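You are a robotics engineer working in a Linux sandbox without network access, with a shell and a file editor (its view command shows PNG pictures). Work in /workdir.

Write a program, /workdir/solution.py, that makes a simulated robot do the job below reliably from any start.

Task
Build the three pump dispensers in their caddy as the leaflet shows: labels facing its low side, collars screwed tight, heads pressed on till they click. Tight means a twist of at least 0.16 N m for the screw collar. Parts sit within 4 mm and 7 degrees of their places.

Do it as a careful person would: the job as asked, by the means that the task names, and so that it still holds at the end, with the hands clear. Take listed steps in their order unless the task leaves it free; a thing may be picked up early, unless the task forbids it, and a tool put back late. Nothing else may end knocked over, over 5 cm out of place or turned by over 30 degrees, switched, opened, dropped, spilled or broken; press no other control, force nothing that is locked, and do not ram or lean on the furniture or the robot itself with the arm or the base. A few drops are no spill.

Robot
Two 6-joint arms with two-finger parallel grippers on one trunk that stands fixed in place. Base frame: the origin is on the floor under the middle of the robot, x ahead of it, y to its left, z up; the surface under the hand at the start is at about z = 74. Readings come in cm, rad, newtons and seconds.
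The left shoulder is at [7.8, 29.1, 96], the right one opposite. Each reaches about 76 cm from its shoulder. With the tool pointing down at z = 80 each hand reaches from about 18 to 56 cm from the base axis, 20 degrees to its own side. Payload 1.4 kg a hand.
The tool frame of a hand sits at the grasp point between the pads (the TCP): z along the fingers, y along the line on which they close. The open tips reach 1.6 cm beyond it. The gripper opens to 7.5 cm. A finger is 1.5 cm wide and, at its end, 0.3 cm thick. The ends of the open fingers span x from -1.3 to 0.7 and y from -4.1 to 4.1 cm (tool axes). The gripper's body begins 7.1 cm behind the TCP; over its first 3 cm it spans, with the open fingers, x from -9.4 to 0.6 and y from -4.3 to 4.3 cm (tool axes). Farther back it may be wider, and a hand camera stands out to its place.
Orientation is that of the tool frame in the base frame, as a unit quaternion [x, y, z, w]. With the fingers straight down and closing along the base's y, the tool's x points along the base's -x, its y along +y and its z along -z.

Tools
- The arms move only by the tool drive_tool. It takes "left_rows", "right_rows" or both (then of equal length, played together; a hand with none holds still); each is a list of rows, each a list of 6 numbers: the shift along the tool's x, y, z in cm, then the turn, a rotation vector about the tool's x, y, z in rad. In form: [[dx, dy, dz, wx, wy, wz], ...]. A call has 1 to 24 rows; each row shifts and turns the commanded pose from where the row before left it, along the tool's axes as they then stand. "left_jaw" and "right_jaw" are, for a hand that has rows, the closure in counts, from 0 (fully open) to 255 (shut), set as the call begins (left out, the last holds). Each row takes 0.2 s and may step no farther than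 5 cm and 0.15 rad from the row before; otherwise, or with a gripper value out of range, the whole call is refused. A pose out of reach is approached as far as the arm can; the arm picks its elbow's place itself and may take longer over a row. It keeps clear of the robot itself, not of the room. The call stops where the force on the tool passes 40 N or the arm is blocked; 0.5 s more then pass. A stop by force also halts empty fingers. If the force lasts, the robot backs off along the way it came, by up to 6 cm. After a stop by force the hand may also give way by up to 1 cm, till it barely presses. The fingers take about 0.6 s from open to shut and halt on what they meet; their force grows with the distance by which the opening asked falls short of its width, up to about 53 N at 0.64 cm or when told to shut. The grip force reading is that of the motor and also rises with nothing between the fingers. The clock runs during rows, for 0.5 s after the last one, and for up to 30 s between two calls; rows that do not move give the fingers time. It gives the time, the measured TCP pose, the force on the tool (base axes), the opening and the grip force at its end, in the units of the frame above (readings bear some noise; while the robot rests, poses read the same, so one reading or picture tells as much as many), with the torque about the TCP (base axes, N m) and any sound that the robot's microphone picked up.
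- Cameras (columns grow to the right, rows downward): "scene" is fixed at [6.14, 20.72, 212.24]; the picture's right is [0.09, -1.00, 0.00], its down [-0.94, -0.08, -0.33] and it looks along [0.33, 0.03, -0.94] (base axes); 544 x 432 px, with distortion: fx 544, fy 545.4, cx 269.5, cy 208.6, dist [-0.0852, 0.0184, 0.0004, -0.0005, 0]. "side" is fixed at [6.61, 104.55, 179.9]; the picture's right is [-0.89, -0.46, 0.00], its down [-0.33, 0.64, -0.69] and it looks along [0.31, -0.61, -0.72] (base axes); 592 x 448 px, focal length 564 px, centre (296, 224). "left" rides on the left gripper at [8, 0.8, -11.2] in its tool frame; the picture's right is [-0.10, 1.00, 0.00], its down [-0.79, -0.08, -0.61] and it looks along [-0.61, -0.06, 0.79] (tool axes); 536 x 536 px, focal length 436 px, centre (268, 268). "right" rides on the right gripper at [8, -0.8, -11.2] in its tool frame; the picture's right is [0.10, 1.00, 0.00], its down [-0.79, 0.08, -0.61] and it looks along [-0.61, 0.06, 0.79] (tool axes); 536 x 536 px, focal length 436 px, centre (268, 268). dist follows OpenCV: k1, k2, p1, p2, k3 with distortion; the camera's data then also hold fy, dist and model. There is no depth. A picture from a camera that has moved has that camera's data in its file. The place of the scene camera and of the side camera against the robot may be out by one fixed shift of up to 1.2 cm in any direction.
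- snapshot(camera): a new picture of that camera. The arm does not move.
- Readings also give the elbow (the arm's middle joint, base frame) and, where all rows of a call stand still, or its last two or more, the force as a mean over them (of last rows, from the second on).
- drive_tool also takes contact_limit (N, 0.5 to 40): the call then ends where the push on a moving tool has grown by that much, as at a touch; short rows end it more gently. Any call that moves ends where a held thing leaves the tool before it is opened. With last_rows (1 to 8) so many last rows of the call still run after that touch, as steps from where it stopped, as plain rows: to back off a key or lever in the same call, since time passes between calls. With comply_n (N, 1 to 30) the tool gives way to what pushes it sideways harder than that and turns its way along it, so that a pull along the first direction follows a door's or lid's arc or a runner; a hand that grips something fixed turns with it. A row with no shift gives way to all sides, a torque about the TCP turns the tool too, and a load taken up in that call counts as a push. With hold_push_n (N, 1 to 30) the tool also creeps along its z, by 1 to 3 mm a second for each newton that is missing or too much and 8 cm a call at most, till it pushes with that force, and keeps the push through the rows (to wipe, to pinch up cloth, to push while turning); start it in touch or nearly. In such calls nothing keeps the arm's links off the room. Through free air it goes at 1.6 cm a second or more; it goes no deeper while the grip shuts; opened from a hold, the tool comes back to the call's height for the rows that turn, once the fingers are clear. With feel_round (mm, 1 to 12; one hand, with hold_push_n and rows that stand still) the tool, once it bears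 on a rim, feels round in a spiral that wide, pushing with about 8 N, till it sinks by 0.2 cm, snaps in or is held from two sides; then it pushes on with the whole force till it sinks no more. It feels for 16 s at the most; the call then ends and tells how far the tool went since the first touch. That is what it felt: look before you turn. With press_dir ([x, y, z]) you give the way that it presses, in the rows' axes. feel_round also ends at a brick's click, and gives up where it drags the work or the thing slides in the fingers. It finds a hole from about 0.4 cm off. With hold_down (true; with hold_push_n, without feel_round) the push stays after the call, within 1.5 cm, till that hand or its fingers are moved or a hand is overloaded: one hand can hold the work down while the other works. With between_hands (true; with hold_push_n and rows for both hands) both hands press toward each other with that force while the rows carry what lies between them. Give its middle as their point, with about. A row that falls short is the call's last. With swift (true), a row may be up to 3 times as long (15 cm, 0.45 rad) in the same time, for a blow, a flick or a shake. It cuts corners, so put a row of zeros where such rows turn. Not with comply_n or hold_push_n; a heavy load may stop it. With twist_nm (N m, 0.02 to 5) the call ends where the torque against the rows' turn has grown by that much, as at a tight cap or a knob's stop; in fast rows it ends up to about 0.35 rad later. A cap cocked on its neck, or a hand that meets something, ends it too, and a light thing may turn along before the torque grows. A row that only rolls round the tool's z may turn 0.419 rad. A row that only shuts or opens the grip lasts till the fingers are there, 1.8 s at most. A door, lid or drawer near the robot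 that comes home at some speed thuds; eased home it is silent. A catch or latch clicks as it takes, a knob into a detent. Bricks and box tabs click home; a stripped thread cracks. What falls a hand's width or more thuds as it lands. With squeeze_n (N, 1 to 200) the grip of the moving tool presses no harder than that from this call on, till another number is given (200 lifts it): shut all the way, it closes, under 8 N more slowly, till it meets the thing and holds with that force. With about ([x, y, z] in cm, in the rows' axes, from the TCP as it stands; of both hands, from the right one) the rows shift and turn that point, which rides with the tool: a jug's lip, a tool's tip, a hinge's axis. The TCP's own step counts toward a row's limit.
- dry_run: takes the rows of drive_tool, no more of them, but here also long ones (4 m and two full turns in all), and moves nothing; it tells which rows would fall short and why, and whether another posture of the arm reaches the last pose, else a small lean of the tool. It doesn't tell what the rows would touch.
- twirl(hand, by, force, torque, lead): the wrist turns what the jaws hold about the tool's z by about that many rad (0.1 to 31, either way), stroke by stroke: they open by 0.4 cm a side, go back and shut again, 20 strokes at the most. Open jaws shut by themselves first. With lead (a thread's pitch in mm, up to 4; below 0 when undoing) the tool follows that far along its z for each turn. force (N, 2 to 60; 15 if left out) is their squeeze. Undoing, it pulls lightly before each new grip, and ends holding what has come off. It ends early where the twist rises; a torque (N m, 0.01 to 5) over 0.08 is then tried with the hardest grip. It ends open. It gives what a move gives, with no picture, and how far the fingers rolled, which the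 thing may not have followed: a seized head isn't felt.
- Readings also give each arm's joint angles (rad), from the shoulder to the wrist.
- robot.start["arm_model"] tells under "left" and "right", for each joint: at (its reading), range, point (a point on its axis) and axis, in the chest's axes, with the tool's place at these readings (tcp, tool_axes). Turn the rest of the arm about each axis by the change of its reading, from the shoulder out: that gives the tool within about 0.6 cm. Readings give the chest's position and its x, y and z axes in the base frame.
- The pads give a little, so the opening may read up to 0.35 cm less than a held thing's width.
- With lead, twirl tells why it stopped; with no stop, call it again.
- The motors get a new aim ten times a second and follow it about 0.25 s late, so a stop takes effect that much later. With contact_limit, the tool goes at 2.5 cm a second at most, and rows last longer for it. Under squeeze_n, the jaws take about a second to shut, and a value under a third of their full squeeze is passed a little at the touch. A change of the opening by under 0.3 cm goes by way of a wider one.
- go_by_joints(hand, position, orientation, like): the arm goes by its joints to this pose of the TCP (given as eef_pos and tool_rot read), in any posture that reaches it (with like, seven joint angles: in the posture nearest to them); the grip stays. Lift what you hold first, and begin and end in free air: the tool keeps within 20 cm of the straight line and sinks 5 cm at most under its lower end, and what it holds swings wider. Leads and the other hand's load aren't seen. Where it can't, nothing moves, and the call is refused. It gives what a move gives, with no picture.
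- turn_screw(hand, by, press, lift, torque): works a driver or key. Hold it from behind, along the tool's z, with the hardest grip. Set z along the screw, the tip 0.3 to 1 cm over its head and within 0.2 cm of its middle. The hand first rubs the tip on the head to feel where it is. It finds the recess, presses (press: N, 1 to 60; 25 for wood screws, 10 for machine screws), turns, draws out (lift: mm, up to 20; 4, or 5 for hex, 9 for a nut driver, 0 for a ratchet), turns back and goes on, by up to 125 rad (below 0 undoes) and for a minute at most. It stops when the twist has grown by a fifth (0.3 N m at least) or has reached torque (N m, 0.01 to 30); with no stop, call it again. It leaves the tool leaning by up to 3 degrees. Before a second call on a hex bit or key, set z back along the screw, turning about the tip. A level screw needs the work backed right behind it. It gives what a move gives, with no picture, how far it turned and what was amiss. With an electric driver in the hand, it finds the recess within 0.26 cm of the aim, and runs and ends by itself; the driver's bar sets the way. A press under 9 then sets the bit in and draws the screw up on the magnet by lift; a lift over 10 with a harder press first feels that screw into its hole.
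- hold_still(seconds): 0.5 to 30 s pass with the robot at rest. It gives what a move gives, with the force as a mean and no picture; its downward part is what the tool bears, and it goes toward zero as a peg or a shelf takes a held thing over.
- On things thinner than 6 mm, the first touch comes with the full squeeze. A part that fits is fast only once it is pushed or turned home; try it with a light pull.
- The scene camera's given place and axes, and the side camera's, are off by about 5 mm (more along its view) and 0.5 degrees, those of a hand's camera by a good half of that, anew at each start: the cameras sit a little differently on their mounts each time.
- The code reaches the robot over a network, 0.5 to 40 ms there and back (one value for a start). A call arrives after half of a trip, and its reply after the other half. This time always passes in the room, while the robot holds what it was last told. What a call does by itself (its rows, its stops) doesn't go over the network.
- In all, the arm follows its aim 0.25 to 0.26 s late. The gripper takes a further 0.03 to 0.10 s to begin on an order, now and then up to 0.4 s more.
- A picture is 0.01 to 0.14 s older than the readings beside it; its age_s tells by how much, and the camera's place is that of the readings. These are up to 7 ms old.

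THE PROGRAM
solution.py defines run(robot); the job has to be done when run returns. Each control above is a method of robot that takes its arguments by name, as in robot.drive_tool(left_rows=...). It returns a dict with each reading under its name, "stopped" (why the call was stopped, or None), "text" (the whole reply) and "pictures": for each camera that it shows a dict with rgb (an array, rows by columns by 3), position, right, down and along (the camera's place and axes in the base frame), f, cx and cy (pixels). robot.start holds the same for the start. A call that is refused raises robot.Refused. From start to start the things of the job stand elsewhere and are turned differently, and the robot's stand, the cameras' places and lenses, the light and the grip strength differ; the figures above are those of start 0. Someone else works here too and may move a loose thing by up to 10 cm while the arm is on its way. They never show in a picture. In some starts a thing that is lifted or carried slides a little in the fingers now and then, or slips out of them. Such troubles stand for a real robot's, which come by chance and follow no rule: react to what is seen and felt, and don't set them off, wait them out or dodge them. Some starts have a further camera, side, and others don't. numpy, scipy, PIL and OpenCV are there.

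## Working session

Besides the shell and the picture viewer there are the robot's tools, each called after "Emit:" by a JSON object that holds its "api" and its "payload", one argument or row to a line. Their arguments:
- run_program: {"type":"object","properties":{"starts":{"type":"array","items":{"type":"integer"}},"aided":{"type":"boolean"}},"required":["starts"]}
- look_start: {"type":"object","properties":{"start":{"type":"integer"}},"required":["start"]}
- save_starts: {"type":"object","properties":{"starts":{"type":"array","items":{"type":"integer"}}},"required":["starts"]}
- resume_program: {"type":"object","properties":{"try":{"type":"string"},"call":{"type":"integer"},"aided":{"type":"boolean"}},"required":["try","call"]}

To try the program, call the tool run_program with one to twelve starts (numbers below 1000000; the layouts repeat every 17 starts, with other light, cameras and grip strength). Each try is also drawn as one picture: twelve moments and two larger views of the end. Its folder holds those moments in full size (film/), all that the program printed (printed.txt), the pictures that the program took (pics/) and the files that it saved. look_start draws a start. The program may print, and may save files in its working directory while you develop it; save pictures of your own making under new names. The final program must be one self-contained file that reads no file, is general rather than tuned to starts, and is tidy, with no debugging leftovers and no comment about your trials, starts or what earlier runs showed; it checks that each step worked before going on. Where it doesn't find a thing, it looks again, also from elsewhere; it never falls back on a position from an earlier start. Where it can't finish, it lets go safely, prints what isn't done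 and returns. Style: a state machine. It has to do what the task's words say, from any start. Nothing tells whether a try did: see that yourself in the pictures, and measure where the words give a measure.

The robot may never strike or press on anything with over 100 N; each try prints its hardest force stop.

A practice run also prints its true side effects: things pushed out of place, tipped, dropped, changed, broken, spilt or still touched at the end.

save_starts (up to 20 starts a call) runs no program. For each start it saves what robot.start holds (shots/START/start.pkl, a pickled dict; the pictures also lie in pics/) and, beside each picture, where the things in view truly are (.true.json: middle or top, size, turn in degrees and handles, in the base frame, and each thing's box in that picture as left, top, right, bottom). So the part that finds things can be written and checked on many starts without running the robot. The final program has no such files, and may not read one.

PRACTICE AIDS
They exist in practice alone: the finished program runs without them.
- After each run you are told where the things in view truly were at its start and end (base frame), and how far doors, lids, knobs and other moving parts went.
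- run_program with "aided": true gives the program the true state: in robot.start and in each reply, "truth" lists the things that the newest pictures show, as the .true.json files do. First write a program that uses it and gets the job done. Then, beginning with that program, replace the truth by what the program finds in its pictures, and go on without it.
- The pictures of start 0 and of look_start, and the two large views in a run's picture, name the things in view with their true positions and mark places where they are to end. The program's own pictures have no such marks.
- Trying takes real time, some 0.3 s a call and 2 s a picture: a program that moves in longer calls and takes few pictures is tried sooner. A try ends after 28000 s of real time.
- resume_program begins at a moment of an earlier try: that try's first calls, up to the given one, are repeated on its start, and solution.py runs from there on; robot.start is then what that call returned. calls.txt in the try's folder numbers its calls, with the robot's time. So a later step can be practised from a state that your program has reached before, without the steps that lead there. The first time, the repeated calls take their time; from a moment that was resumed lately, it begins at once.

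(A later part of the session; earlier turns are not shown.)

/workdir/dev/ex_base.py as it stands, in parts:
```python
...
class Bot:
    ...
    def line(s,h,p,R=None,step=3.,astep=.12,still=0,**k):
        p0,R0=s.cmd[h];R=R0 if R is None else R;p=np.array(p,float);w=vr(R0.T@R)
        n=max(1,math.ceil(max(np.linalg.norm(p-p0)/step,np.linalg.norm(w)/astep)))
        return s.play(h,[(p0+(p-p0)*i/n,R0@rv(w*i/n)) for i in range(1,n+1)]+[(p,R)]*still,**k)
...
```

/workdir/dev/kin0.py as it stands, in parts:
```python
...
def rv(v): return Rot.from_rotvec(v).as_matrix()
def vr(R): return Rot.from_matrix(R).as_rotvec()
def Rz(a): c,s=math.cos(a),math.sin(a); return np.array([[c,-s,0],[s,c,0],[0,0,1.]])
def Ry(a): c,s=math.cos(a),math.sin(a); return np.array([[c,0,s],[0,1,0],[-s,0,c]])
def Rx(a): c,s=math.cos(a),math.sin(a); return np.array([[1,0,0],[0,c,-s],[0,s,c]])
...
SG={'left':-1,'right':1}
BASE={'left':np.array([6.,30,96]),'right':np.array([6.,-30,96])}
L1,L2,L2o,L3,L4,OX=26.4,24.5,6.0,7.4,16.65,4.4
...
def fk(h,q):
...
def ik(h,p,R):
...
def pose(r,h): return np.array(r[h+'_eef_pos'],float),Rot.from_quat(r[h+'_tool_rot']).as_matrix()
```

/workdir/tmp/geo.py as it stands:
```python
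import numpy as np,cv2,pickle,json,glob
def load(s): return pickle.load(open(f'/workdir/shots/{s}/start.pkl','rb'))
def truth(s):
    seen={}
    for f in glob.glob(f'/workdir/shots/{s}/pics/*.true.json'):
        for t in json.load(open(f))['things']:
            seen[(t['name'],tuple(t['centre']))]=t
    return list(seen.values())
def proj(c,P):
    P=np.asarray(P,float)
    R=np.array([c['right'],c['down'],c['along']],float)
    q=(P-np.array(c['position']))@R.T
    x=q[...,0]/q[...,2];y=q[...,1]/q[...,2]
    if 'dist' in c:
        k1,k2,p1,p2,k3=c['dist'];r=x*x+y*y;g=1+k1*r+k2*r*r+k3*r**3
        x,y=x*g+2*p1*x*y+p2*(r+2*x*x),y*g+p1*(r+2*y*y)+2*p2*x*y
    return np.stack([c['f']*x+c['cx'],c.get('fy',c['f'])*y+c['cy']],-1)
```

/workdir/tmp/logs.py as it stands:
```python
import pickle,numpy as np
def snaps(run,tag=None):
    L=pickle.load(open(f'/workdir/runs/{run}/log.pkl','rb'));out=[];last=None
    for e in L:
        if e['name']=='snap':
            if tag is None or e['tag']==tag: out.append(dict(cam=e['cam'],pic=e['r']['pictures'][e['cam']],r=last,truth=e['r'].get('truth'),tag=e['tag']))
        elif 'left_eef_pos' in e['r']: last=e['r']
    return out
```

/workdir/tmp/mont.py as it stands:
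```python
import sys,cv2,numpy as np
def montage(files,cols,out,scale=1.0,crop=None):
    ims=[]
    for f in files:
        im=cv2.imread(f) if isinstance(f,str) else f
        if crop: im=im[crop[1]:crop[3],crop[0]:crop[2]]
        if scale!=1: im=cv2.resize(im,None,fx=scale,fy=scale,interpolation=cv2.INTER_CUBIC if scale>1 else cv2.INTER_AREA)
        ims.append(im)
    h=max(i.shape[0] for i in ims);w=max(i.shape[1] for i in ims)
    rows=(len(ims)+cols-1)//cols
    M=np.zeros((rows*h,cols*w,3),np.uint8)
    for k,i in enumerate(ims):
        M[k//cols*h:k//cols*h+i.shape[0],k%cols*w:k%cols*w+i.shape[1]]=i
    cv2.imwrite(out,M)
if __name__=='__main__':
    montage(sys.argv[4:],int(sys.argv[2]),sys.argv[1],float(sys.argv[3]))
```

View /workdir/tmp/m1.png

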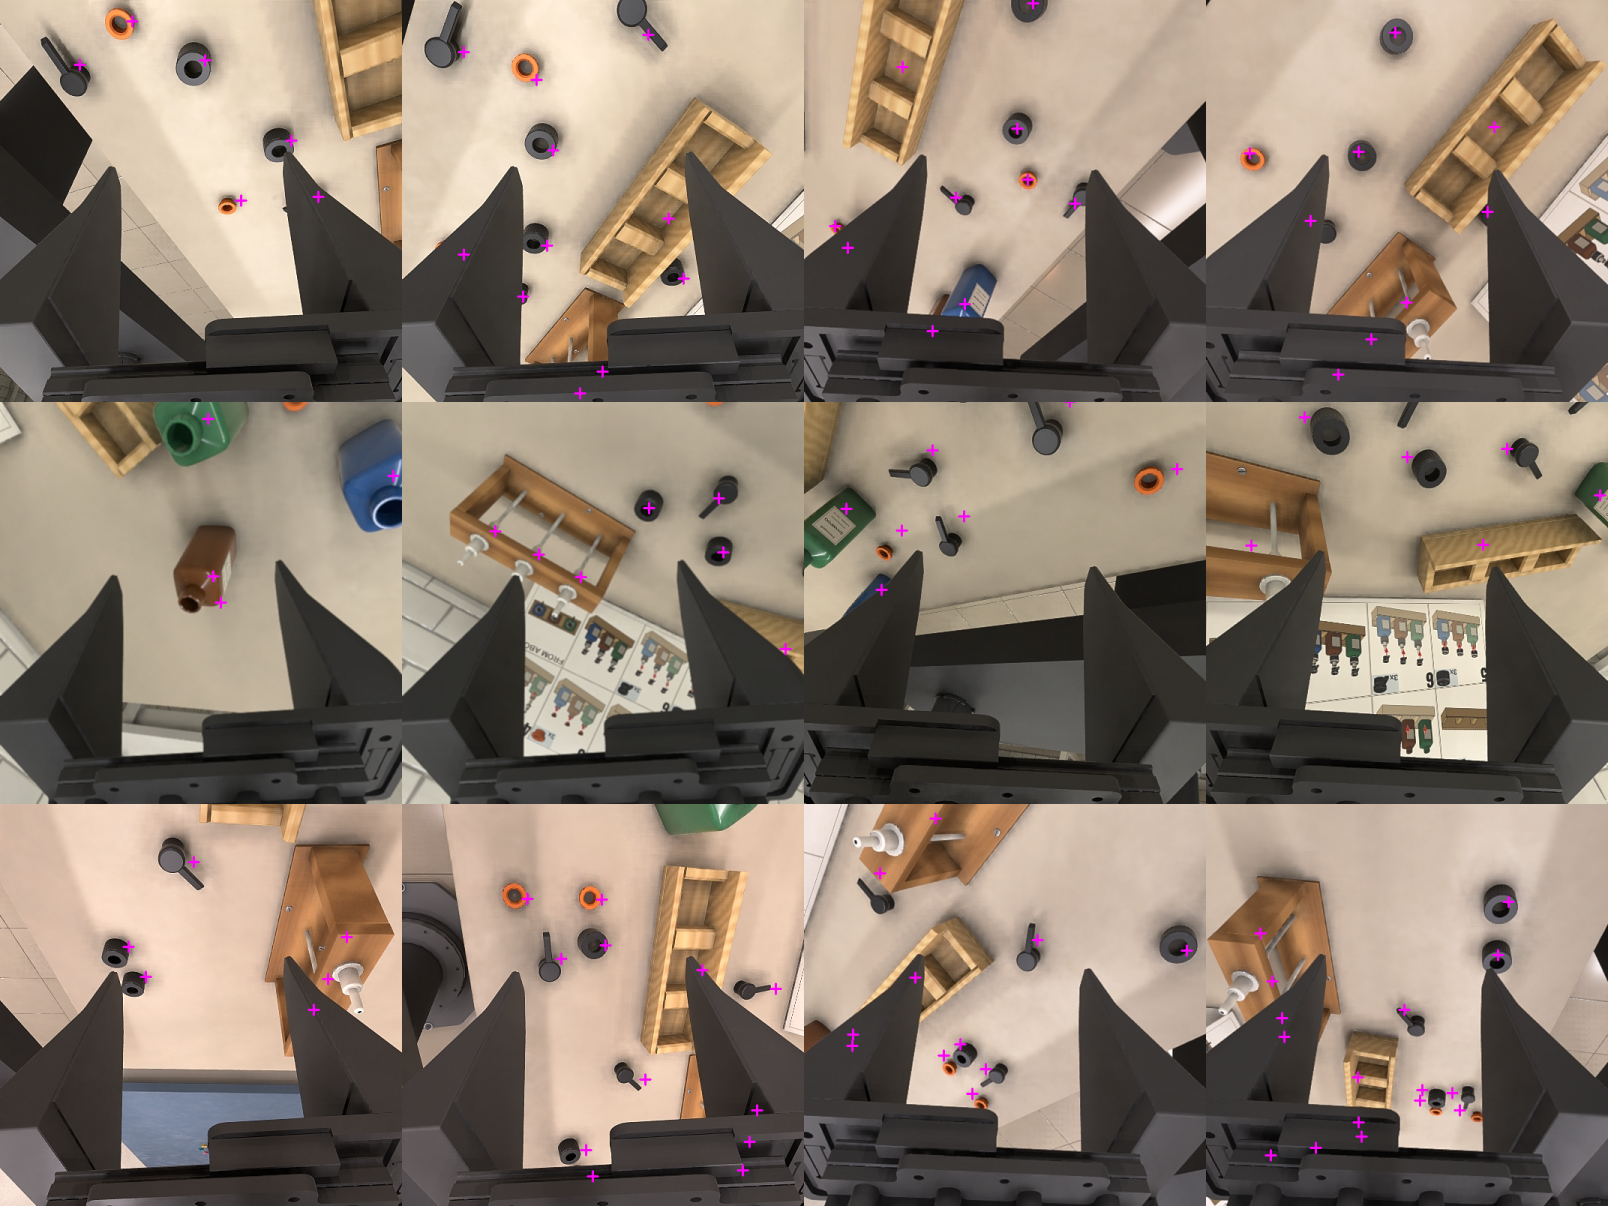

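View /workdir/tmp/m2.png

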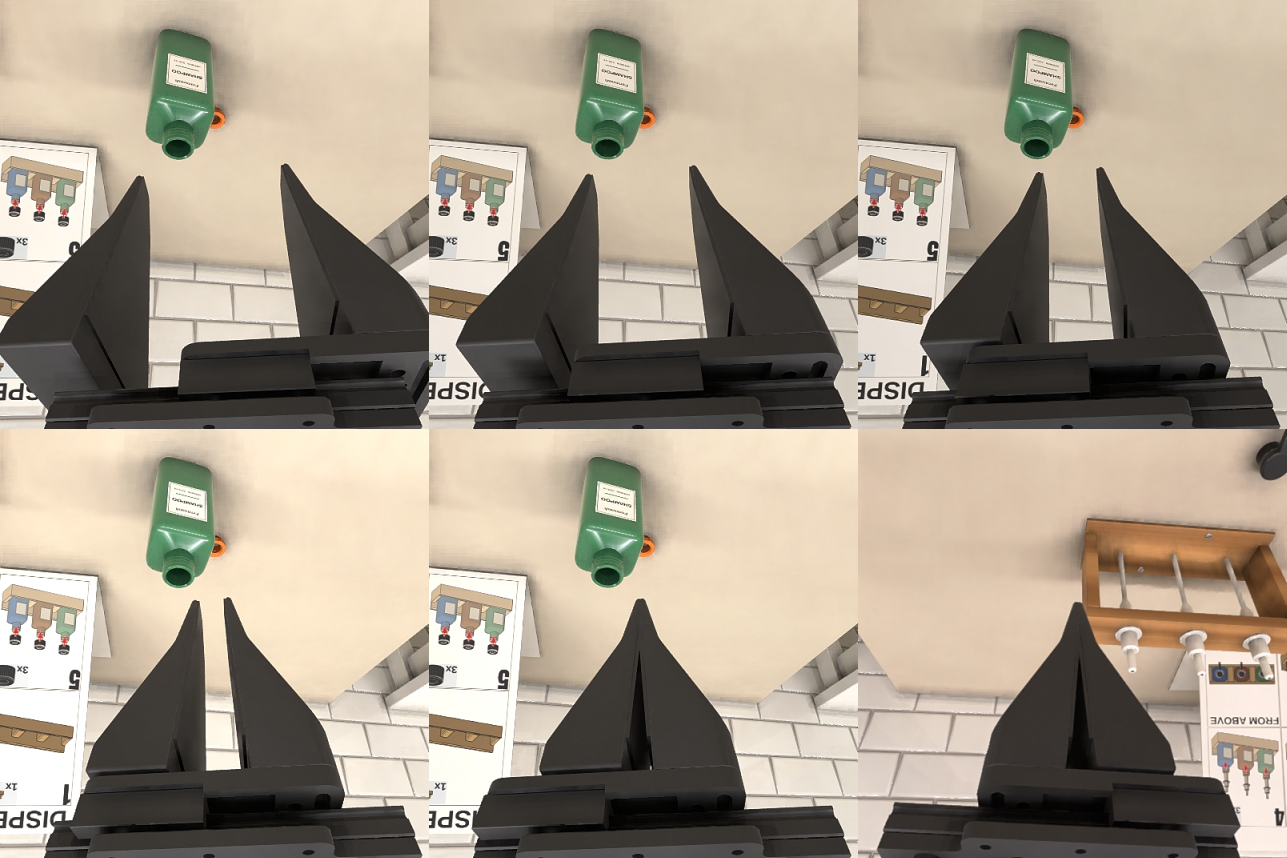

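```bash
cd /workdir; cat > tmp/errfit.py <<'E'
import sys; sys.path[:0]=['/workdir/tmp','/workdir/dev']
from geo import *; from logs import *; from kin0 import *
from scipy.optimize import least_squares
np.set_printoptions(precision=2,suppress=True,linewidth=200)
A=np.linspace(0,2*np.pi,48,endpoint=False)
def ring(r,z): return np.c_[r*np.cos(A),r*np.sin(A),A*0+z]
def sq(h,r,z): return np.c_[(h-r)*np.sign(np.cos(A+.01))+r*np.cos(A),(h-r)*np.sign(np.sin(A+.01))+r*np.sin(A),A*0+z]
M={'neck seal':np.r_[ring(.88,-.65),ring(1.2,.2),ring(1.2,.65)],'screw collar':np.r_[ring(1.6,-1.1),ring(1.6,1.0),ring(1.5,1.1)]}
def frames(h,q):
    s=SG[h];out=[]
    R=Rz(s*q[0]);out.append((BASE[h],np.array([0,0,s*1.])));p=BASE[h]+R@[2,0,0]
    out.append((p,R[:,1]));R=R@Ry(q[1]);p=p+R@[0,0,L1]
    out.append((p,R[:,1]));R=R@Ry(q[2]);p=p+R@[-L2o,0,L2]
    out.append((p,R[:,1]));R=R@Ry(q[3]);p=p+R@[0,0,L3]
    out.append((p,s*R[:,0]));R=R@Rx(s*(q[4]-math.pi/2))
    out.append((p,s*R[:,2]));R=R@Rz(s*q[5])
    return out,p+R@[OX,0,L4],R
def grav(h,q):
    F,p,R=frames(h,q)
    pts=[((F[1][0]+F[2][0])/2,1.3,2),((F[2][0]+F[3][0])/2,1.0,3),(F[3][0]*.5+F[4][0]*.5,.45,4),(F[4][0]+R[:,2]*2,.4,5),(F[4][0]+R@[.5,0,7.5],.6,6)]
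    return np.array([sum(np.cross(c-F[j][0],[0,0,-m*.0981])@F[j][1] for c,m,k in pts if k>j) for j in range(6)])
def data(run,h):
    D=[]
    for e in snaps(run,'cal'):
        if e['cam']!=h: continue
        c=e['pic'];obs=[]
        g=c['rgb'].astype(float).mean(2)
        for t in e['truth']:
            if t['name'] in M and 'box' in t:
                P=M[t['name']]+t['centre'];u=proj(c,P);b=np.array(t['box'],float)
                sz=u.max(0)-u.min(0)
                if b[0]>1 and b[1]>1 and b[2]<534 and np.all(abs(b[2:]-b[:2]-sz)<2+.06*sz): obs.append((tuple(t['centre']),P,b))
        p,R=pose(e['r'],h);q=ik(h,p,R)
        if q is None or not obs: continue
        Rc=np.array([c['right'],c['down'],c['along']])
        D.append(dict(q=q,obs=obs,cp=R.T@(c['position']-p),cR=Rc@R,g=grav(h,q),f=c['f']))
    return D
if __name__=='__main__':
  for s in (2,12,11):
    for h in SG:
        D=data(f'004_start{s}',h)
        def res(x,mode):
            out=[]
            for d in D:
                dq=x[:6]*.01
                if mode>=1: dq=dq+x[12:18]*.01*(d['g'])
                p,R=fk(h,d['q']+dq)
                if mode>=2:
                    B=rv(x[18:21]*.01);p=BASE[h]+B@(p-BASE[h])+x[21:24];R=B@R
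                cp=p+R@(d['cp']+x[6:9]);cR=d['cR']@rv(x[9:12]*.01)@R.T
                for k,P,b in d['obs']:
                    q=(P-cp)@cR.T;u=q[:,:2]/q[:,2:]*d['f']+268
                    out.append(((u.min(0)+u.max(0))-(b[:2]+b[2:]))/2)
            return np.concatenate(out)
        for mode in (0,1,2):
            sig=np.r_[[5]*6,[1]*3,[5]*3,[3]*6,[2]*3,[1]*3]
            r=least_squares(lambda x:np.r_[res(x,mode),x/sig],np.zeros(24),loss='soft_l1')
            e=res(r.x,mode)
            print(s,h,mode,len(e)//2,'rms %.2f mad %.2f'%(e.std(),np.median(abs(e))*1.48),'off',r.x[:6],'cam',r.x[6:12],*(['flex',r.x[12:18]] if mode else []),*(['base',r.x[18:]] if mode>1 else []))
E
python3 tmp/errfit.py
```

```text
Traceback (most recent call last):
  File "/workdir/tmp/errfit.py", line 57, in <module>
    r=least_squares(lambda x:np.r_[res(x,mode),x/sig],np.zeros(24),loss='soft_l1')
  File "/workdir/tmp/errfit.py", line 57, in <lambda>
    r=least_squares(lambda x:np.r_[res(x,mode),x/sig],np.zeros(24),loss='soft_l1')
                                   ~~~^^^^^^^^
  File "/workdir/tmp/errfit.py", line 54, in res
    return np.concatenate(out)
           ~~~~~~~~~~~~~~^^^^^
ValueError: need at least one array to concatenate
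```

```bash
cd /workdir; python3 - <<'E'
import sys; sys.path[:0]=['tmp','dev']
from logs import *
e=snaps('004_start2','cal')[1]
for t in e['truth']: print(t)
print({k:v for k,v in e['pic'].items() if k!='rgb'})
E
ls runs/004_start2/pics | head -12
```

```text
{'name': 'caddy', 'centre': [51.1, 9.0, 77.1], 'size': [23.4, 7.2, 6.2], 'yaw': -89.0, 'tilt': 0, 'foot_top_z': [74.0, 80.2]}
{'name': 'green bottle', 'centre': [50.0, 39.4, 80.1], 'size': [5.1, 5.1, 12.2], 'yaw': -93.0, 'tilt': 0, 'foot_top_z': [74.0, 86.2]}
{'name': 'neck seal', 'centre': [55.8, 44.1, 74.6], 'size': [2.4, 2.4, 1.3], 'yaw': -18.0, 'tilt': 0, 'foot_top_z': [74.0, 75.3]}
{'name': 'pump', 'centre': [55.0, -12.0, 82.4], 'size': [2.4, 2.4, 15.2], 'yaw': -90.0, 'tilt': 0, 'foot_top_z': [74.8, 90.0]}
{'name': 'brown bottle', 'centre': [31.0, 48.4, 80.1], 'size': [5.1, 5.1, 12.2], 'yaw': 78.0, 'tilt': 0, 'foot_top_z': [74.0, 86.2]}
{'name': 'neck seal', 'centre': [32.8, -10.7, 74.6], 'size': [2.4, 2.4, 1.3], 'yaw': -19.0, 'tilt': 0, 'foot_top_z': [74.0, 75.3]}
{'name': 'pump', 'centre': [55.0, -18.0, 82.4], 'size': [2.4, 2.4, 15.2], 'yaw': -90.0, 'tilt': 0, 'foot_top_z': [74.8, 90.0]}
{'name': 'blue bottle', 'centre': [29.5, 36.6, 80.1], 'size': [5.1, 5.1, 12.2], 'yaw': -24.0, 'tilt': 0, 'foot_top_z': [74.0, 86.2]}
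{'name': 'neck seal', 'centre': [32.1, 14.3, 74.6], 'size': [2.4, 2.4, 1.3], 'yaw': 61.0, 'tilt': 0, 'foot_top_z': [74.0, 75.3]}
{'name': 'pump', 'centre': [55.0, -24.0, 82.4], 'size': [2.4, 2.4, 15.2], 'yaw': -90.0, 'tilt': 0, 'foot_top_z': [74.8, 90.0]}
{'name': 'screw collar', 'centre': [36.6, 8.8, 75.1], 'size': [3.2, 3.2, 2.2], 'yaw': -125.0, 'tilt': 0, 'foot_top_z': [74.0, 76.2]}
{'name': 'pump head', 'centre': [39.2, 23.0, 75.1], 'size': [2.5, 5.6, 2.2], 'yaw': 79.0, 'tilt': 0, 'foot_top_z': [74.0, 76.2]}
{'name': 'screw collar', 'centre': [59.4, 1.4, 75.1], 'size': [3.2, 3.2, 2.2], 'yaw': -138.0, 'tilt': 0, 'foot_top_z': [74.0, 76.2]}
{'name': 'pump head', 'centre': [25.3, 13.3, 75.1], 'size': [2.5, 5.6, 2.2], 'yaw': -179.0, 'tilt': 0, 'foot_top_z': [74.0, 76.2]}
{'name': 'screw collar', 'centre': [41.5, -3.1, 75.1], 'size': [3.2, 3.2, 2.2], 'yaw': -123.0, 'tilt': 0, 'foot_top_z': [74.0, 76.2]}
{'name': 'pump head', 'centre': [42.4, -13.1, 75.1], 'size': [2.5, 5.6, 2.2], 'yaw': -85.0, 'tilt': 0, 'foot_top_z': [74.0, 76.2]}
{'position': array([ 44.18,  20.02, 105.18]), 'right': array([ 0.8977, -0.434 , -0.0768]), 'down': array([-0.2447, -0.6356,  0.7322]), 'along': array([-0.3665, -0.6385, -0.6767]), 'f': 436.0, 'cx': 268.0, 'cy': 268.0, 'age_s': 0.036}
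000_left.json
000_left.png
000_right.json
000_right.png
000_scene.json
000_scene.png
000_side.json
000_side.png
061_left.json
061_left.png
063_right.json
063_right.png
```

```bash
cd /workdir; python3 - <<'E'
import sys; sys.path[:0]=['tmp','dev']
from geo import *
col={'neck seal':(0,128,255),'screw collar':(0,0,0),'pump head':(90,90,90),'green bottle':(0,160,0),'blue bottle':(255,0,0),'brown bottle':(20,40,120),'caddy':(0,200,200),'pump':(255,0,255),'rack':(0,0,255),'table':(180,200,100)}
W=700;P1=np.full((W,W,3),255,np.uint8);P2=P1.copy()
rng=np.random.default_rng(0)
for s in range(17):
    d=load(s)
    for cn,c in d['pictures'].items():
        im=c['rgb'].astype(float);T=json.load(open(f'shots/{s}/pics/000_{cn}.true.json'))['things']
        X,Y=np.meshgrid(np.arange(25,70,1.),np.arange(-25,60,1.))
        u=proj(c,np.stack([X,Y,X*0+74],-1)).reshape(-1,2);ok=(u[:,0]>0)&(u[:,1]>0)&(u[:,0]<im.shape[1]-1)&(u[:,1]<im.shape[0]-1)
        px=im[u[ok,1].astype(int),u[ok,0].astype(int)];px=px[px.mean(1)>110]
        if len(px)<50: continue
        tab=np.median(px,0)
        if cn in('scene','left'):print(s,cn,tab,end='; ')
        def plot(px,k,n):
            px=px[rng.integers(len(px),size=n)]/tab;S=px.sum(1)+.1
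            rg=(px[:,0]-px[:,1])/S;gb=(px[:,1]-px[:,2])/S;l=px.mean(1)
            for a,b,L in zip(rg,gb,l):
                cv2.circle(P1,(int(W/2+a*W),int(W/2-b*W*1.5)),1,col[k],-1);cv2.circle(P2,(int(W/2+(a+b)*W*.7),int(W-L*W/1.5)),1,col[k],-1)
        plot(px,'table',20)
        for t in T:
            if 'box' in t:
                l,tp,r,b=t['box'];w,h=r-l,b-tp
                m=.25 if t['name']!='neck seal' else .15
                px=im[int(tp+m*h):int(b-m*h)+1,int(l+m*w):int(r-m*w)+1].reshape(-1,3)
                px=px[np.abs(px/tab-1).max(1)>.2] 
                if len(px) and t['name'] not in('pump','pump head'):plot(px,t['name'],30)
for P in(P1,P2):
    for k in np.arange(-.5,.51,.1):
        x=int(W/2+k*W*(1 if P is P1 else .7));cv2.line(P,(x,0),(x,W),(200,200,200));cv2.putText(P,'%.1f'%k,(x,W-5),0,.4,(0,0,0))
for k in np.arange(-.3,.31,.1): y=int(W/2-k*W*1.5);cv2.line(P1,(0,y),(W,y),(200,200,200));cv2.putText(P1,'%.1f'%k,(0,y),0,.4,(0,0,0))
for k in np.arange(0,1.5,.2): y=int(W-k*W/1.5);cv2.line(P2,(0,y),(W,y),(200,200,200));cv2.putText(P2,'%.1f'%k,(0,y),0,.4,(0,0,0))
cv2.imwrite('tmp/m1.png',np.hstack([P1,P2]))
E
```

```text
0 scene [189. 173. 145.]; 0 left [179. 162. 138.]; 1 scene [191. 174. 160.]; 1 left [192. 178. 163.]; 2 scene [211. 197. 178.]; 2 left [212. 194. 171.]; 3 scene [185. 168. 147.]; 3 left [173. 155. 135.]; 4 scene [205. 185. 162.]; 4 left [203. 186. 165.]; 5 scene [167. 163. 147.]; 5 left [161. 150. 132.]; 6 scene [203. 177. 152.]; 6 left [216. 188. 161.]; 7 scene [202. 179. 149.]; 7 left [190. 168. 139.]; 8 scene [213. 189. 167.]; 8 left [202. 185. 164.]; 9 scene [161. 173. 169.]; 9 left [179. 174. 161.]; 10 scene [184. 167. 147.]; 10 left [173. 153. 128.]; 11 scene [183. 163. 148.]; 11 left [236. 204. 181.]; 12 scene [174. 160. 135.];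 12 left [181. 168. 146.]; 13 scene [195. 182. 168.]; 13 left [201. 183. 168.]; 14 scene [175. 155. 130.]; 14 left [191. 169. 144.]; 15 scene [185. 174. 155.]; 15 left [158.5 146.  127. ]; 16 scene [218. 201. 178.]; 16 left [178. 163. 144.]; 
```

View /workdir/tmp/m1.png

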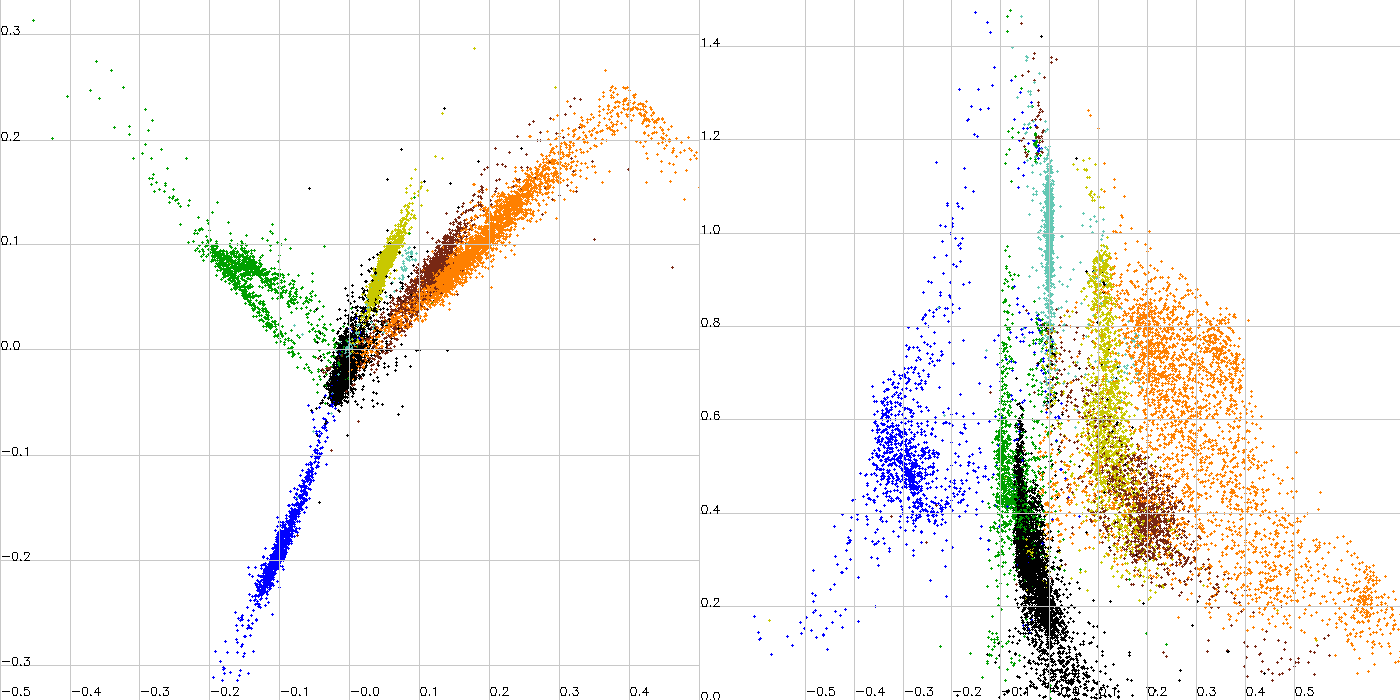

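```bash
cd /workdir; cat > dev/vis0.py <<'E'
import math, cv2, numpy as np
from scipy.spatial import ConvexHull
def ramp(x,a,b): return np.clip((x-a)/(b-a),0,1)
class Camera:
    def __init__(s,pic,p=None,R=None):
        s.pic=pic
        s.p=np.array(pic['position'],float) if p is None else p
        s.R=np.array([pic['right'],pic['down'],pic['along']],float).T if R is None else R
        s.f=np.array([pic['f'],pic.get('fy',pic['f'])]);s.c=np.array([pic['cx'],pic['cy']])-.5
        s.dist=pic.get('dist');s.h,s.w=pic['rgb'].shape[:2]
    def project(s,P):
        q=(P-s.p)@s.R;z=np.maximum(q[...,2:],1e-3);x=q[...,:2]/z
        if s.dist is not None:
            k1,k2,p1,p2,k3=s.dist;a,b=x[...,0],x[...,1];r=np.minimum(a*a+b*b,1.5);g=1+r*(k1+r*(k2+r*k3))
            x=np.stack([a*g+2*p1*a*b+p2*(r+2*a*a),b*g+p1*(r+2*b*b)+2*p2*a*b],-1)
        return x*s.f+s.c
    def depth(s,P): return (P-s.p)@s.R[:,2]
    def slope(s,P,n):
        u=s.project(P);return np.stack([((s.project(P+e*.01)-u)*n).sum(1)/.01 for e in np.eye(3)],1)
def section(z,half,corner=None,n=48):
    a=(np.arange(n)+.5)*2*np.pi/n;c=half if corner is None else corner
    return np.c_[(half-c)*np.sign(np.cos(a))+c*np.cos(a),(half-c)*np.sign(np.sin(a))+c*np.sin(a),np.full(n,float(z))]
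def loft(*secs): return np.vstack([section(*s) for s in secs])
def box(x0,x1,y0,y1,z0,z1): return np.array([[x,y,z] for x in(x0,x1) for y in(y0,y1) for z in(z0,z1)],float)
class Piece:
    def __init__(s,pts):
        s.pts=pts;s.planes=np.unique(np.round(ConvexHull(pts).equations,5),axis=0)
        s.mid=(pts.min(0)+pts.max(0))/2;s.rad=np.linalg.norm(pts-s.mid,axis=1).max()
    def hit(s,o,D,grow=0.):
        t=np.full(len(D),np.inf);m=s.mid-o
        near=np.flatnonzero(m@m-(D@m)**2/(D*D).sum(1)<(s.rad+max(grow,0))**2)
        if len(near):
            a=D[near]@s.planes[:,:3].T;b=grow-(s.planes[:,:3]@o+s.planes[:,3])
            k=b/np.where(abs(a)<1e-9,1e-9,a)
            lo=np.where(a<=-1e-9,k,-np.inf).max(1);hi=np.where(a>-1e-9,k,np.inf).min(1)
            t[near]=np.where((lo<hi)&(hi>0),lo,np.inf)
        return t
def outline(pieces,R,p,cam,gap=2.):
    Ps,Ns,Is=[],[],[];o=R.T@(cam.p-p)
    for i,pc in enumerate(pieces):
        W=pc.pts@R.T+p
        if cam.depth(W).min()<1: continue
        u=cam.project(W);k=cv2.convexHull(u.astype(np.float32),returnPoints=False).ravel()
        if len(k)<3: continue
        k2=np.roll(k,-1);e=u[k2]-u[k];L=np.hypot(*e.T)+1e-9;cum=np.r_[0,np.cumsum(L)]
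        n=int(np.clip(cum[-1]/gap,12,400));t=(np.arange(n)+.5)*cum[-1]/n;j=np.searchsorted(cum,t)-1
        fr=((t-cum[j])/L[j])[:,None];P=pc.pts[k[j]]*(1-fr)+pc.pts[k2[j]]*fr
        N=np.c_[e[j,1],-e[j,0]]/L[j,None]
        ok=np.ones(n,bool)
        for other in pieces:
            if other is not pc: ok&=np.isinf(other.hit(o,P-o,.02))
        Ps.append(P[ok]);Ns.append(N[ok]);Is.append(np.full(ok.sum(),i))
    if not Ps: return np.zeros((0,3)),np.zeros((0,2)),np.zeros(0,int)
    return np.vstack(Ps),np.vstack(Ns),np.concatenate(Is)
def sample(img,uv): 
    uv=uv.astype(np.float32);return cv2.remap(img,uv[...,0],uv[...,1],cv2.INTER_LINEAR,borderMode=cv2.BORDER_REPLICATE)
class Photo:
    def __init__(s,pic,table=None):
        rgb=pic['rgb'].astype(np.float32)
        if table is None:
            px=rgb[::4,::4].reshape(-1,3);S=px.sum(1)+1
            ok=(S>330)&(px[:,0]-px[:,2]>.03*S)&(px[:,0]-px[:,2]<.125*S)
            table=np.median(px[ok],0) if ok.sum()>200 else np.array([190,172,150.])
        s.table=table;s.img=rgb/table.astype(np.float32);c=cv2.GaussianBlur(s.img,(0,0),.6)
        S=c.sum(2)+.1;s.lum=c.mean(2);s.rg=(c[...,0]-c[...,1])/S;s.gb=(c[...,1]-c[...,2])/S;s.maps={}
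    def map(s,k):
        if k not in s.maps:
            l,rg,gb=s.lum,s.rg,s.gb
            if k=='orange': m=ramp(rg,.07,.17)*ramp(rg-1.15*gb,-.01,.03)
            if k=='brown': m=ramp(rg,.03,.09)*ramp(rg-1.15*gb,-.03,.01)*ramp(l,.8,.55)
            if k=='wood': m=ramp(gb,.02,.055)*ramp(gb-1.05*rg,-.01,.01)*ramp(rg,0,.02)
            if k=='rack': m=ramp(rg,.04,.09)*ramp(rg-.7*gb,-.01,.015)
            if k=='green': m=ramp(rg,-.04,-.1)*ramp(gb,-.05,0)
            if k=='blue': m=ramp(gb,-.06,-.13)
            if k=='dark': m=ramp(l,.75,.4)*ramp(np.hypot(rg,gb+.015),.11,.06)
            s.maps[k]=m.astype(np.float32)
        return s.maps[k]
def find_edges(ph,cls,uv,n,reach):
    h=.5;K=int((reach+4)/h);t=np.arange(-K,K+1)*h
    grid=uv[:,None]+t[:,None]*n[:,None];tang=np.c_[-n[:,1],n[:,0]][:,None]*.6
    C=(sample(ph.img,grid+tang)+sample(ph.img,grid-tang))/2;M=sample(ph.map(cls),grid)
    cum=np.c_[np.zeros(len(M)),np.cumsum(M,1)];i=np.arange(8,len(t)-8)
    step=((cum[:,i-1]-cum[:,i-6])-(cum[:,i+7]-cum[:,i+2]))/5
    G=np.zeros(M.shape);G[:,1:-1]=np.linalg.norm(C[:,2:]-C[:,:-2],axis=2)
    score=np.maximum(step,0)*G[:,i]*(1-.4*(t[i]/(reach+1))**2)
    b=score.argmax(1);r=np.arange(len(M));j=i[b]
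    w=j[:,None]+np.arange(-3,4);ax=C[r,j+3]-C[r,j-3];ax/=np.linalg.norm(ax,axis=1)[:,None]+1e-9
    g=np.maximum(((C[r[:,None],w+1]-C[r[:,None],w-1])*ax[:,None]).sum(2),0)**2+1e-12
    return (g*t[w]).sum(1)/g.sum(1),ramp(step[r,b],.15,.45)*ramp(G[r,j],.02,.08)
E
cat > tmp/cal1.py <<'E'
import sys; sys.path[:0]=['/workdir/tmp','/workdir/dev']
from geo import truth; from logs import *; from kin0 import *; from vis0 import *
from errfit import frames,grav
from mont import montage
np.set_printoptions(precision=2,suppress=True,linewidth=200)
SH={'neck seal':([loft((0,.8),(.15,.88),(.85,.88)),loft((.85,1.2),(1.27,1.2),(1.3,1.17))],'orange'),
 'screw collar':([loft((0,1.6),(2.08,1.6),(2.2,1.48))],'dark'),
 'pump head':([loft((0,1.05),(1.4,1.05)),loft((1.3,1.05),(1.55,1.25),(2.1,1.25),(2.2,1.15))],'dark')}
for c in('green','brown','blue'): SH[c+' bottle']=([loft((0,2.35,.75),(.2,2.5,.9),(9.3,2.5,.9),(10.6,1.25)),loft((10.5,1.22),(12.2,1.22))],c)
SH={k:([Piece(p) for p in v[0]],v[1]) for k,v in SH.items()}
def things(s):
    out=[]
    for t in truth(s):
        if t['name'] in SH:
            R=Rz(math.radians(t['yaw']));p=np.array([*t['centre'][:2],74.])
            if t['name']=='pump head': p=p-R@[0,-1.55,0]
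            out.append([t['name'],R,p])
    return out
def fit_picture(ph,pic,cp,cR,T,mask,sched=(10,6,3,2,2),prior=(1.,.05)):
    x=np.zeros(6);c0=cp.copy();R0=cR.copy()
    for reach in sched:
        cam=Camera(pic,c0+x[:3],rv(x[3:])@R0);H=np.diag([prior[0]**-2]*3+[prior[1]**-2]*3);g=-H@x;meas=[]
        for ti,(name,R,p) in enumerate(T):
            P,n,I=outline(SH[name][0],R,p,cam)
            if not len(P):continue
            W=P@R.T+p;u=cam.project(W);ok=(u.min(1)>4)&(u.max(1)<531)
            ok[ok]&=sample(mask,u[ok][None])[0]==0 if ok.any() else False
            if ok.sum()<15:continue
            P,W,u,n,I=P[ok],W[ok],u[ok],n[ok],I[ok]
            d,w=find_edges(ph,SH[name][1],u,n,reach);w=w/(1+(d/(reach*.35))**2)**2
            if w.mean()<.25:continue
            w=w*25/max(len(w),25)/.5**2
            G=cam.slope(W,n);J=-np.c_[G,np.cross(W-cam.p,G)]
            H+=J.T@(w[:,None]*J);g+=J.T@(w*d);meas.append((ti,P,u+d[:,None]*n,n,w,d,I))
        x+=np.linalg.solve(H,g)
    return c0+x[:3],rv(x[3:])@R0,H,meas
def coarse(ph,pic,cp,cR,T,mask,rng):
    best=None
    for roll in np.radians([-4,-2,0,2,4]):
        cam=Camera(pic,cp,cR@Rz(roll));S=np.zeros((2*rng+1,)*2,np.float32)
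        off=np.stack(np.meshgrid(np.arange(-rng,rng+1),np.arange(-rng,rng+1)),-1)*2.
        for name,R,p in T:
            P,n,I=outline(SH[name][0],R,p,cam,8)
            if not len(P):continue
            u=cam.project(P@R.T+p);m=ph.map(SH[name][1])*(mask==0);m[0]=m[-1]=0;m[:,0]=m[:,-1]=0;m=cv2.GaussianBlur(m,(0,0),2)
            for a,b in list(zip(u,n))[::max(1,len(u)//20)]: S+=sample(m,off+a-4*b)-sample(m,off+a+4*b)
        k=np.unravel_index(S.argmax(),S.shape)
        if best is None or S.max()>best[0]: o=off[k]/436;best=(S.max(),cam.R@rv([o[1],-o[0],0]))
    return best[1]
if __name__=='__main__':
  for s in map(int,sys.argv[1:]):
    out=[];T=things(s);ims=[]
    for h in SG:
        S=[e for e in snaps(f'004_start{s}','cal') if e['cam']==h]
        med=np.percentile([e['pic']['rgb'].mean(2) for e in S],85,axis=0)
        mask=cv2.dilate(cv2.morphologyEx((med<125).astype(np.uint8),cv2.MORPH_CLOSE,np.ones((9,9))),np.ones((11,11))).astype(np.float32)
        for e in S:
            ph=Photo(e['pic']);c=Camera(e['pic'])
            R=coarse(ph,e['pic'],c.p,c.R,T,mask,25)
            cp,cR,H,meas=fit_picture(ph,e['pic'],c.p,R,T,mask,(14,10,6,3,2,2))
            p,Rt=pose(e['r'],h)
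            out.append(dict(h=h,p=p,R=Rt,cp0=c.p,cR0=c.R,cp=cp,cR=cR,H=H,meas=meas,r=e['r']))
            im=e['pic']['rgb'][...,::-1].copy()
            for m in meas:
                for a,w in zip(m[2],m[4]):
                    if w>.2: cv2.circle(im,tuple(int(round(v)) for v in a),1,(0,255,0),-1)
            ims.append(im)
    pickle.dump((T,out),open(f'/workdir/tmp/cal{s}.pkl','wb'))
    montage(ims[::5],4,f'/workdir/tmp/c{s}.png',.75)
    for o in out[::3]: print(s,o['h'],len(o['meas']),'dp',o['cp']-o['cp0'],'dR',np.degrees(vr(o['cR']@o['cR0'].T)),'sd',np.sqrt(np.diag(np.linalg.inv(o['H'])))*[1,1,1,57,57,57])
E
time python3 tmp/cal1.py 2 & python3 tmp/cal1.py 12 11 >/dev/null; wait
```

```text
2 left 7 dp [-0.75  0.08 -0.1 ] dR [-1.05 -1.65  2.6 ] sd [0.04 0.03 0.06 0.07 0.07 0.03]
2 left 4 dp [-0.47 -0.26 -0.69] dR [-1.02 -1.74  2.56] sd [0.12 0.16 0.1  0.26 0.21 0.06]
2 left 6 dp [-0.52 -0.45 -0.55] dR [-1.15 -2.33  2.37] sd [0.05 0.04 0.05 0.07 0.08 0.03]
2 left 7 dp [-0.72  0.   -0.07] dR [-0.18 -2.    2.51] sd [0.08 0.05 0.03 0.07 0.09 0.05]
2 left 3 dp [ 1.1  -0.36  0.23] dR [-1.73  0.09  2.41] sd [0.46 0.28 0.23 0.37 0.71 0.14]
2 left 2 dp [-0.14 -1.06  0.22] dR [-0.27 -0.74  3.15] sd [0.48 0.28 0.34 0.53 0.84 0.2 ]
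2 left 4 dp [-0.95 -0.64 -0.82] dR [-1.29 -2.36  2.39] sd [0.08 0.1  0.08 0.18 0.13 0.07]
2 left 3 dp [-0.22 -0.31 -0.47] dR [-2.1  -0.93  2.26] sd [0.13 0.14 0.13 0.22 0.28 0.1 ]
2 left 6 dp [-0.59 -0.2   0.01] dR [ 0.13 -1.56  2.19] sd [0.07 0.05 0.03 0.08 0.08 0.05]
2 left 1 dp [ 0.47 -0.69  0.01] dR [-0.48 -3.03  3.05] sd [0.54 0.4  0.25 0.65 0.38 0.98]
2 right 7 dp [ 0.11 -0.26  0.06] dR [ 0.68  0.69 -1.06] sd [0.09 0.05 0.04 0.09 0.14 0.03]
2 right 5 dp [ 0.1  -0.65 -0.51] dR [ 1.16  0.71 -1.07] sd [0.18 0.1  0.11 0.19 0.25 0.06]
2 right 4 dp [0.14 0.4  0.13] dR [ 0.11  1.67 -0.76] sd [0.12 0.16 0.07 0.25 0.18 0.12]
2 right 6 dp [0.11 0.03 0.19] dR [ 0.33  1.39 -0.9 ] sd [0.09 0.06 0.06 0.08 0.16 0.04]
2 right 6 dp [ 0.11 -0.34 -0.07] dR [ 0.59  0.56 -0.6 ] sd [0.07 0.04 0.07 0.08 0.11 0.03]
2 right 6 dp [-0.02 -0.36 -0.33] dR [ 1.43  0.34 -0.87] sd [0.11 0.04 0.07 0.08 0.18 0.03]
2 right 5 dp [ 0.25 -0.06  0.25] dR [ 0.32  1.76 -0.64] sd [0.11 0.06 0.08 0.07 0.19 0.04]
2 right 7 dp [-0.32 -0.16  0.15] dR [ 0.03  0.31 -0.25] sd [0.08 0.04 0.07 0.08 0.11 0.04]
2 right 1 dp [0.02 0.29 0.38] dR [ 0.46  1.31 -1.89] sd [0.76 0.73 0.46 1.04 1.22 2.1 ]
2 right 7 dp [-0.17 -0.28  0.04] dR [ 0.77  0.32 -0.82] sd [0.06 0.03 0.05 0.07 0.11 0.03]
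real	1m2.450s
user	0m58.583s
sys	0m1.271s
```

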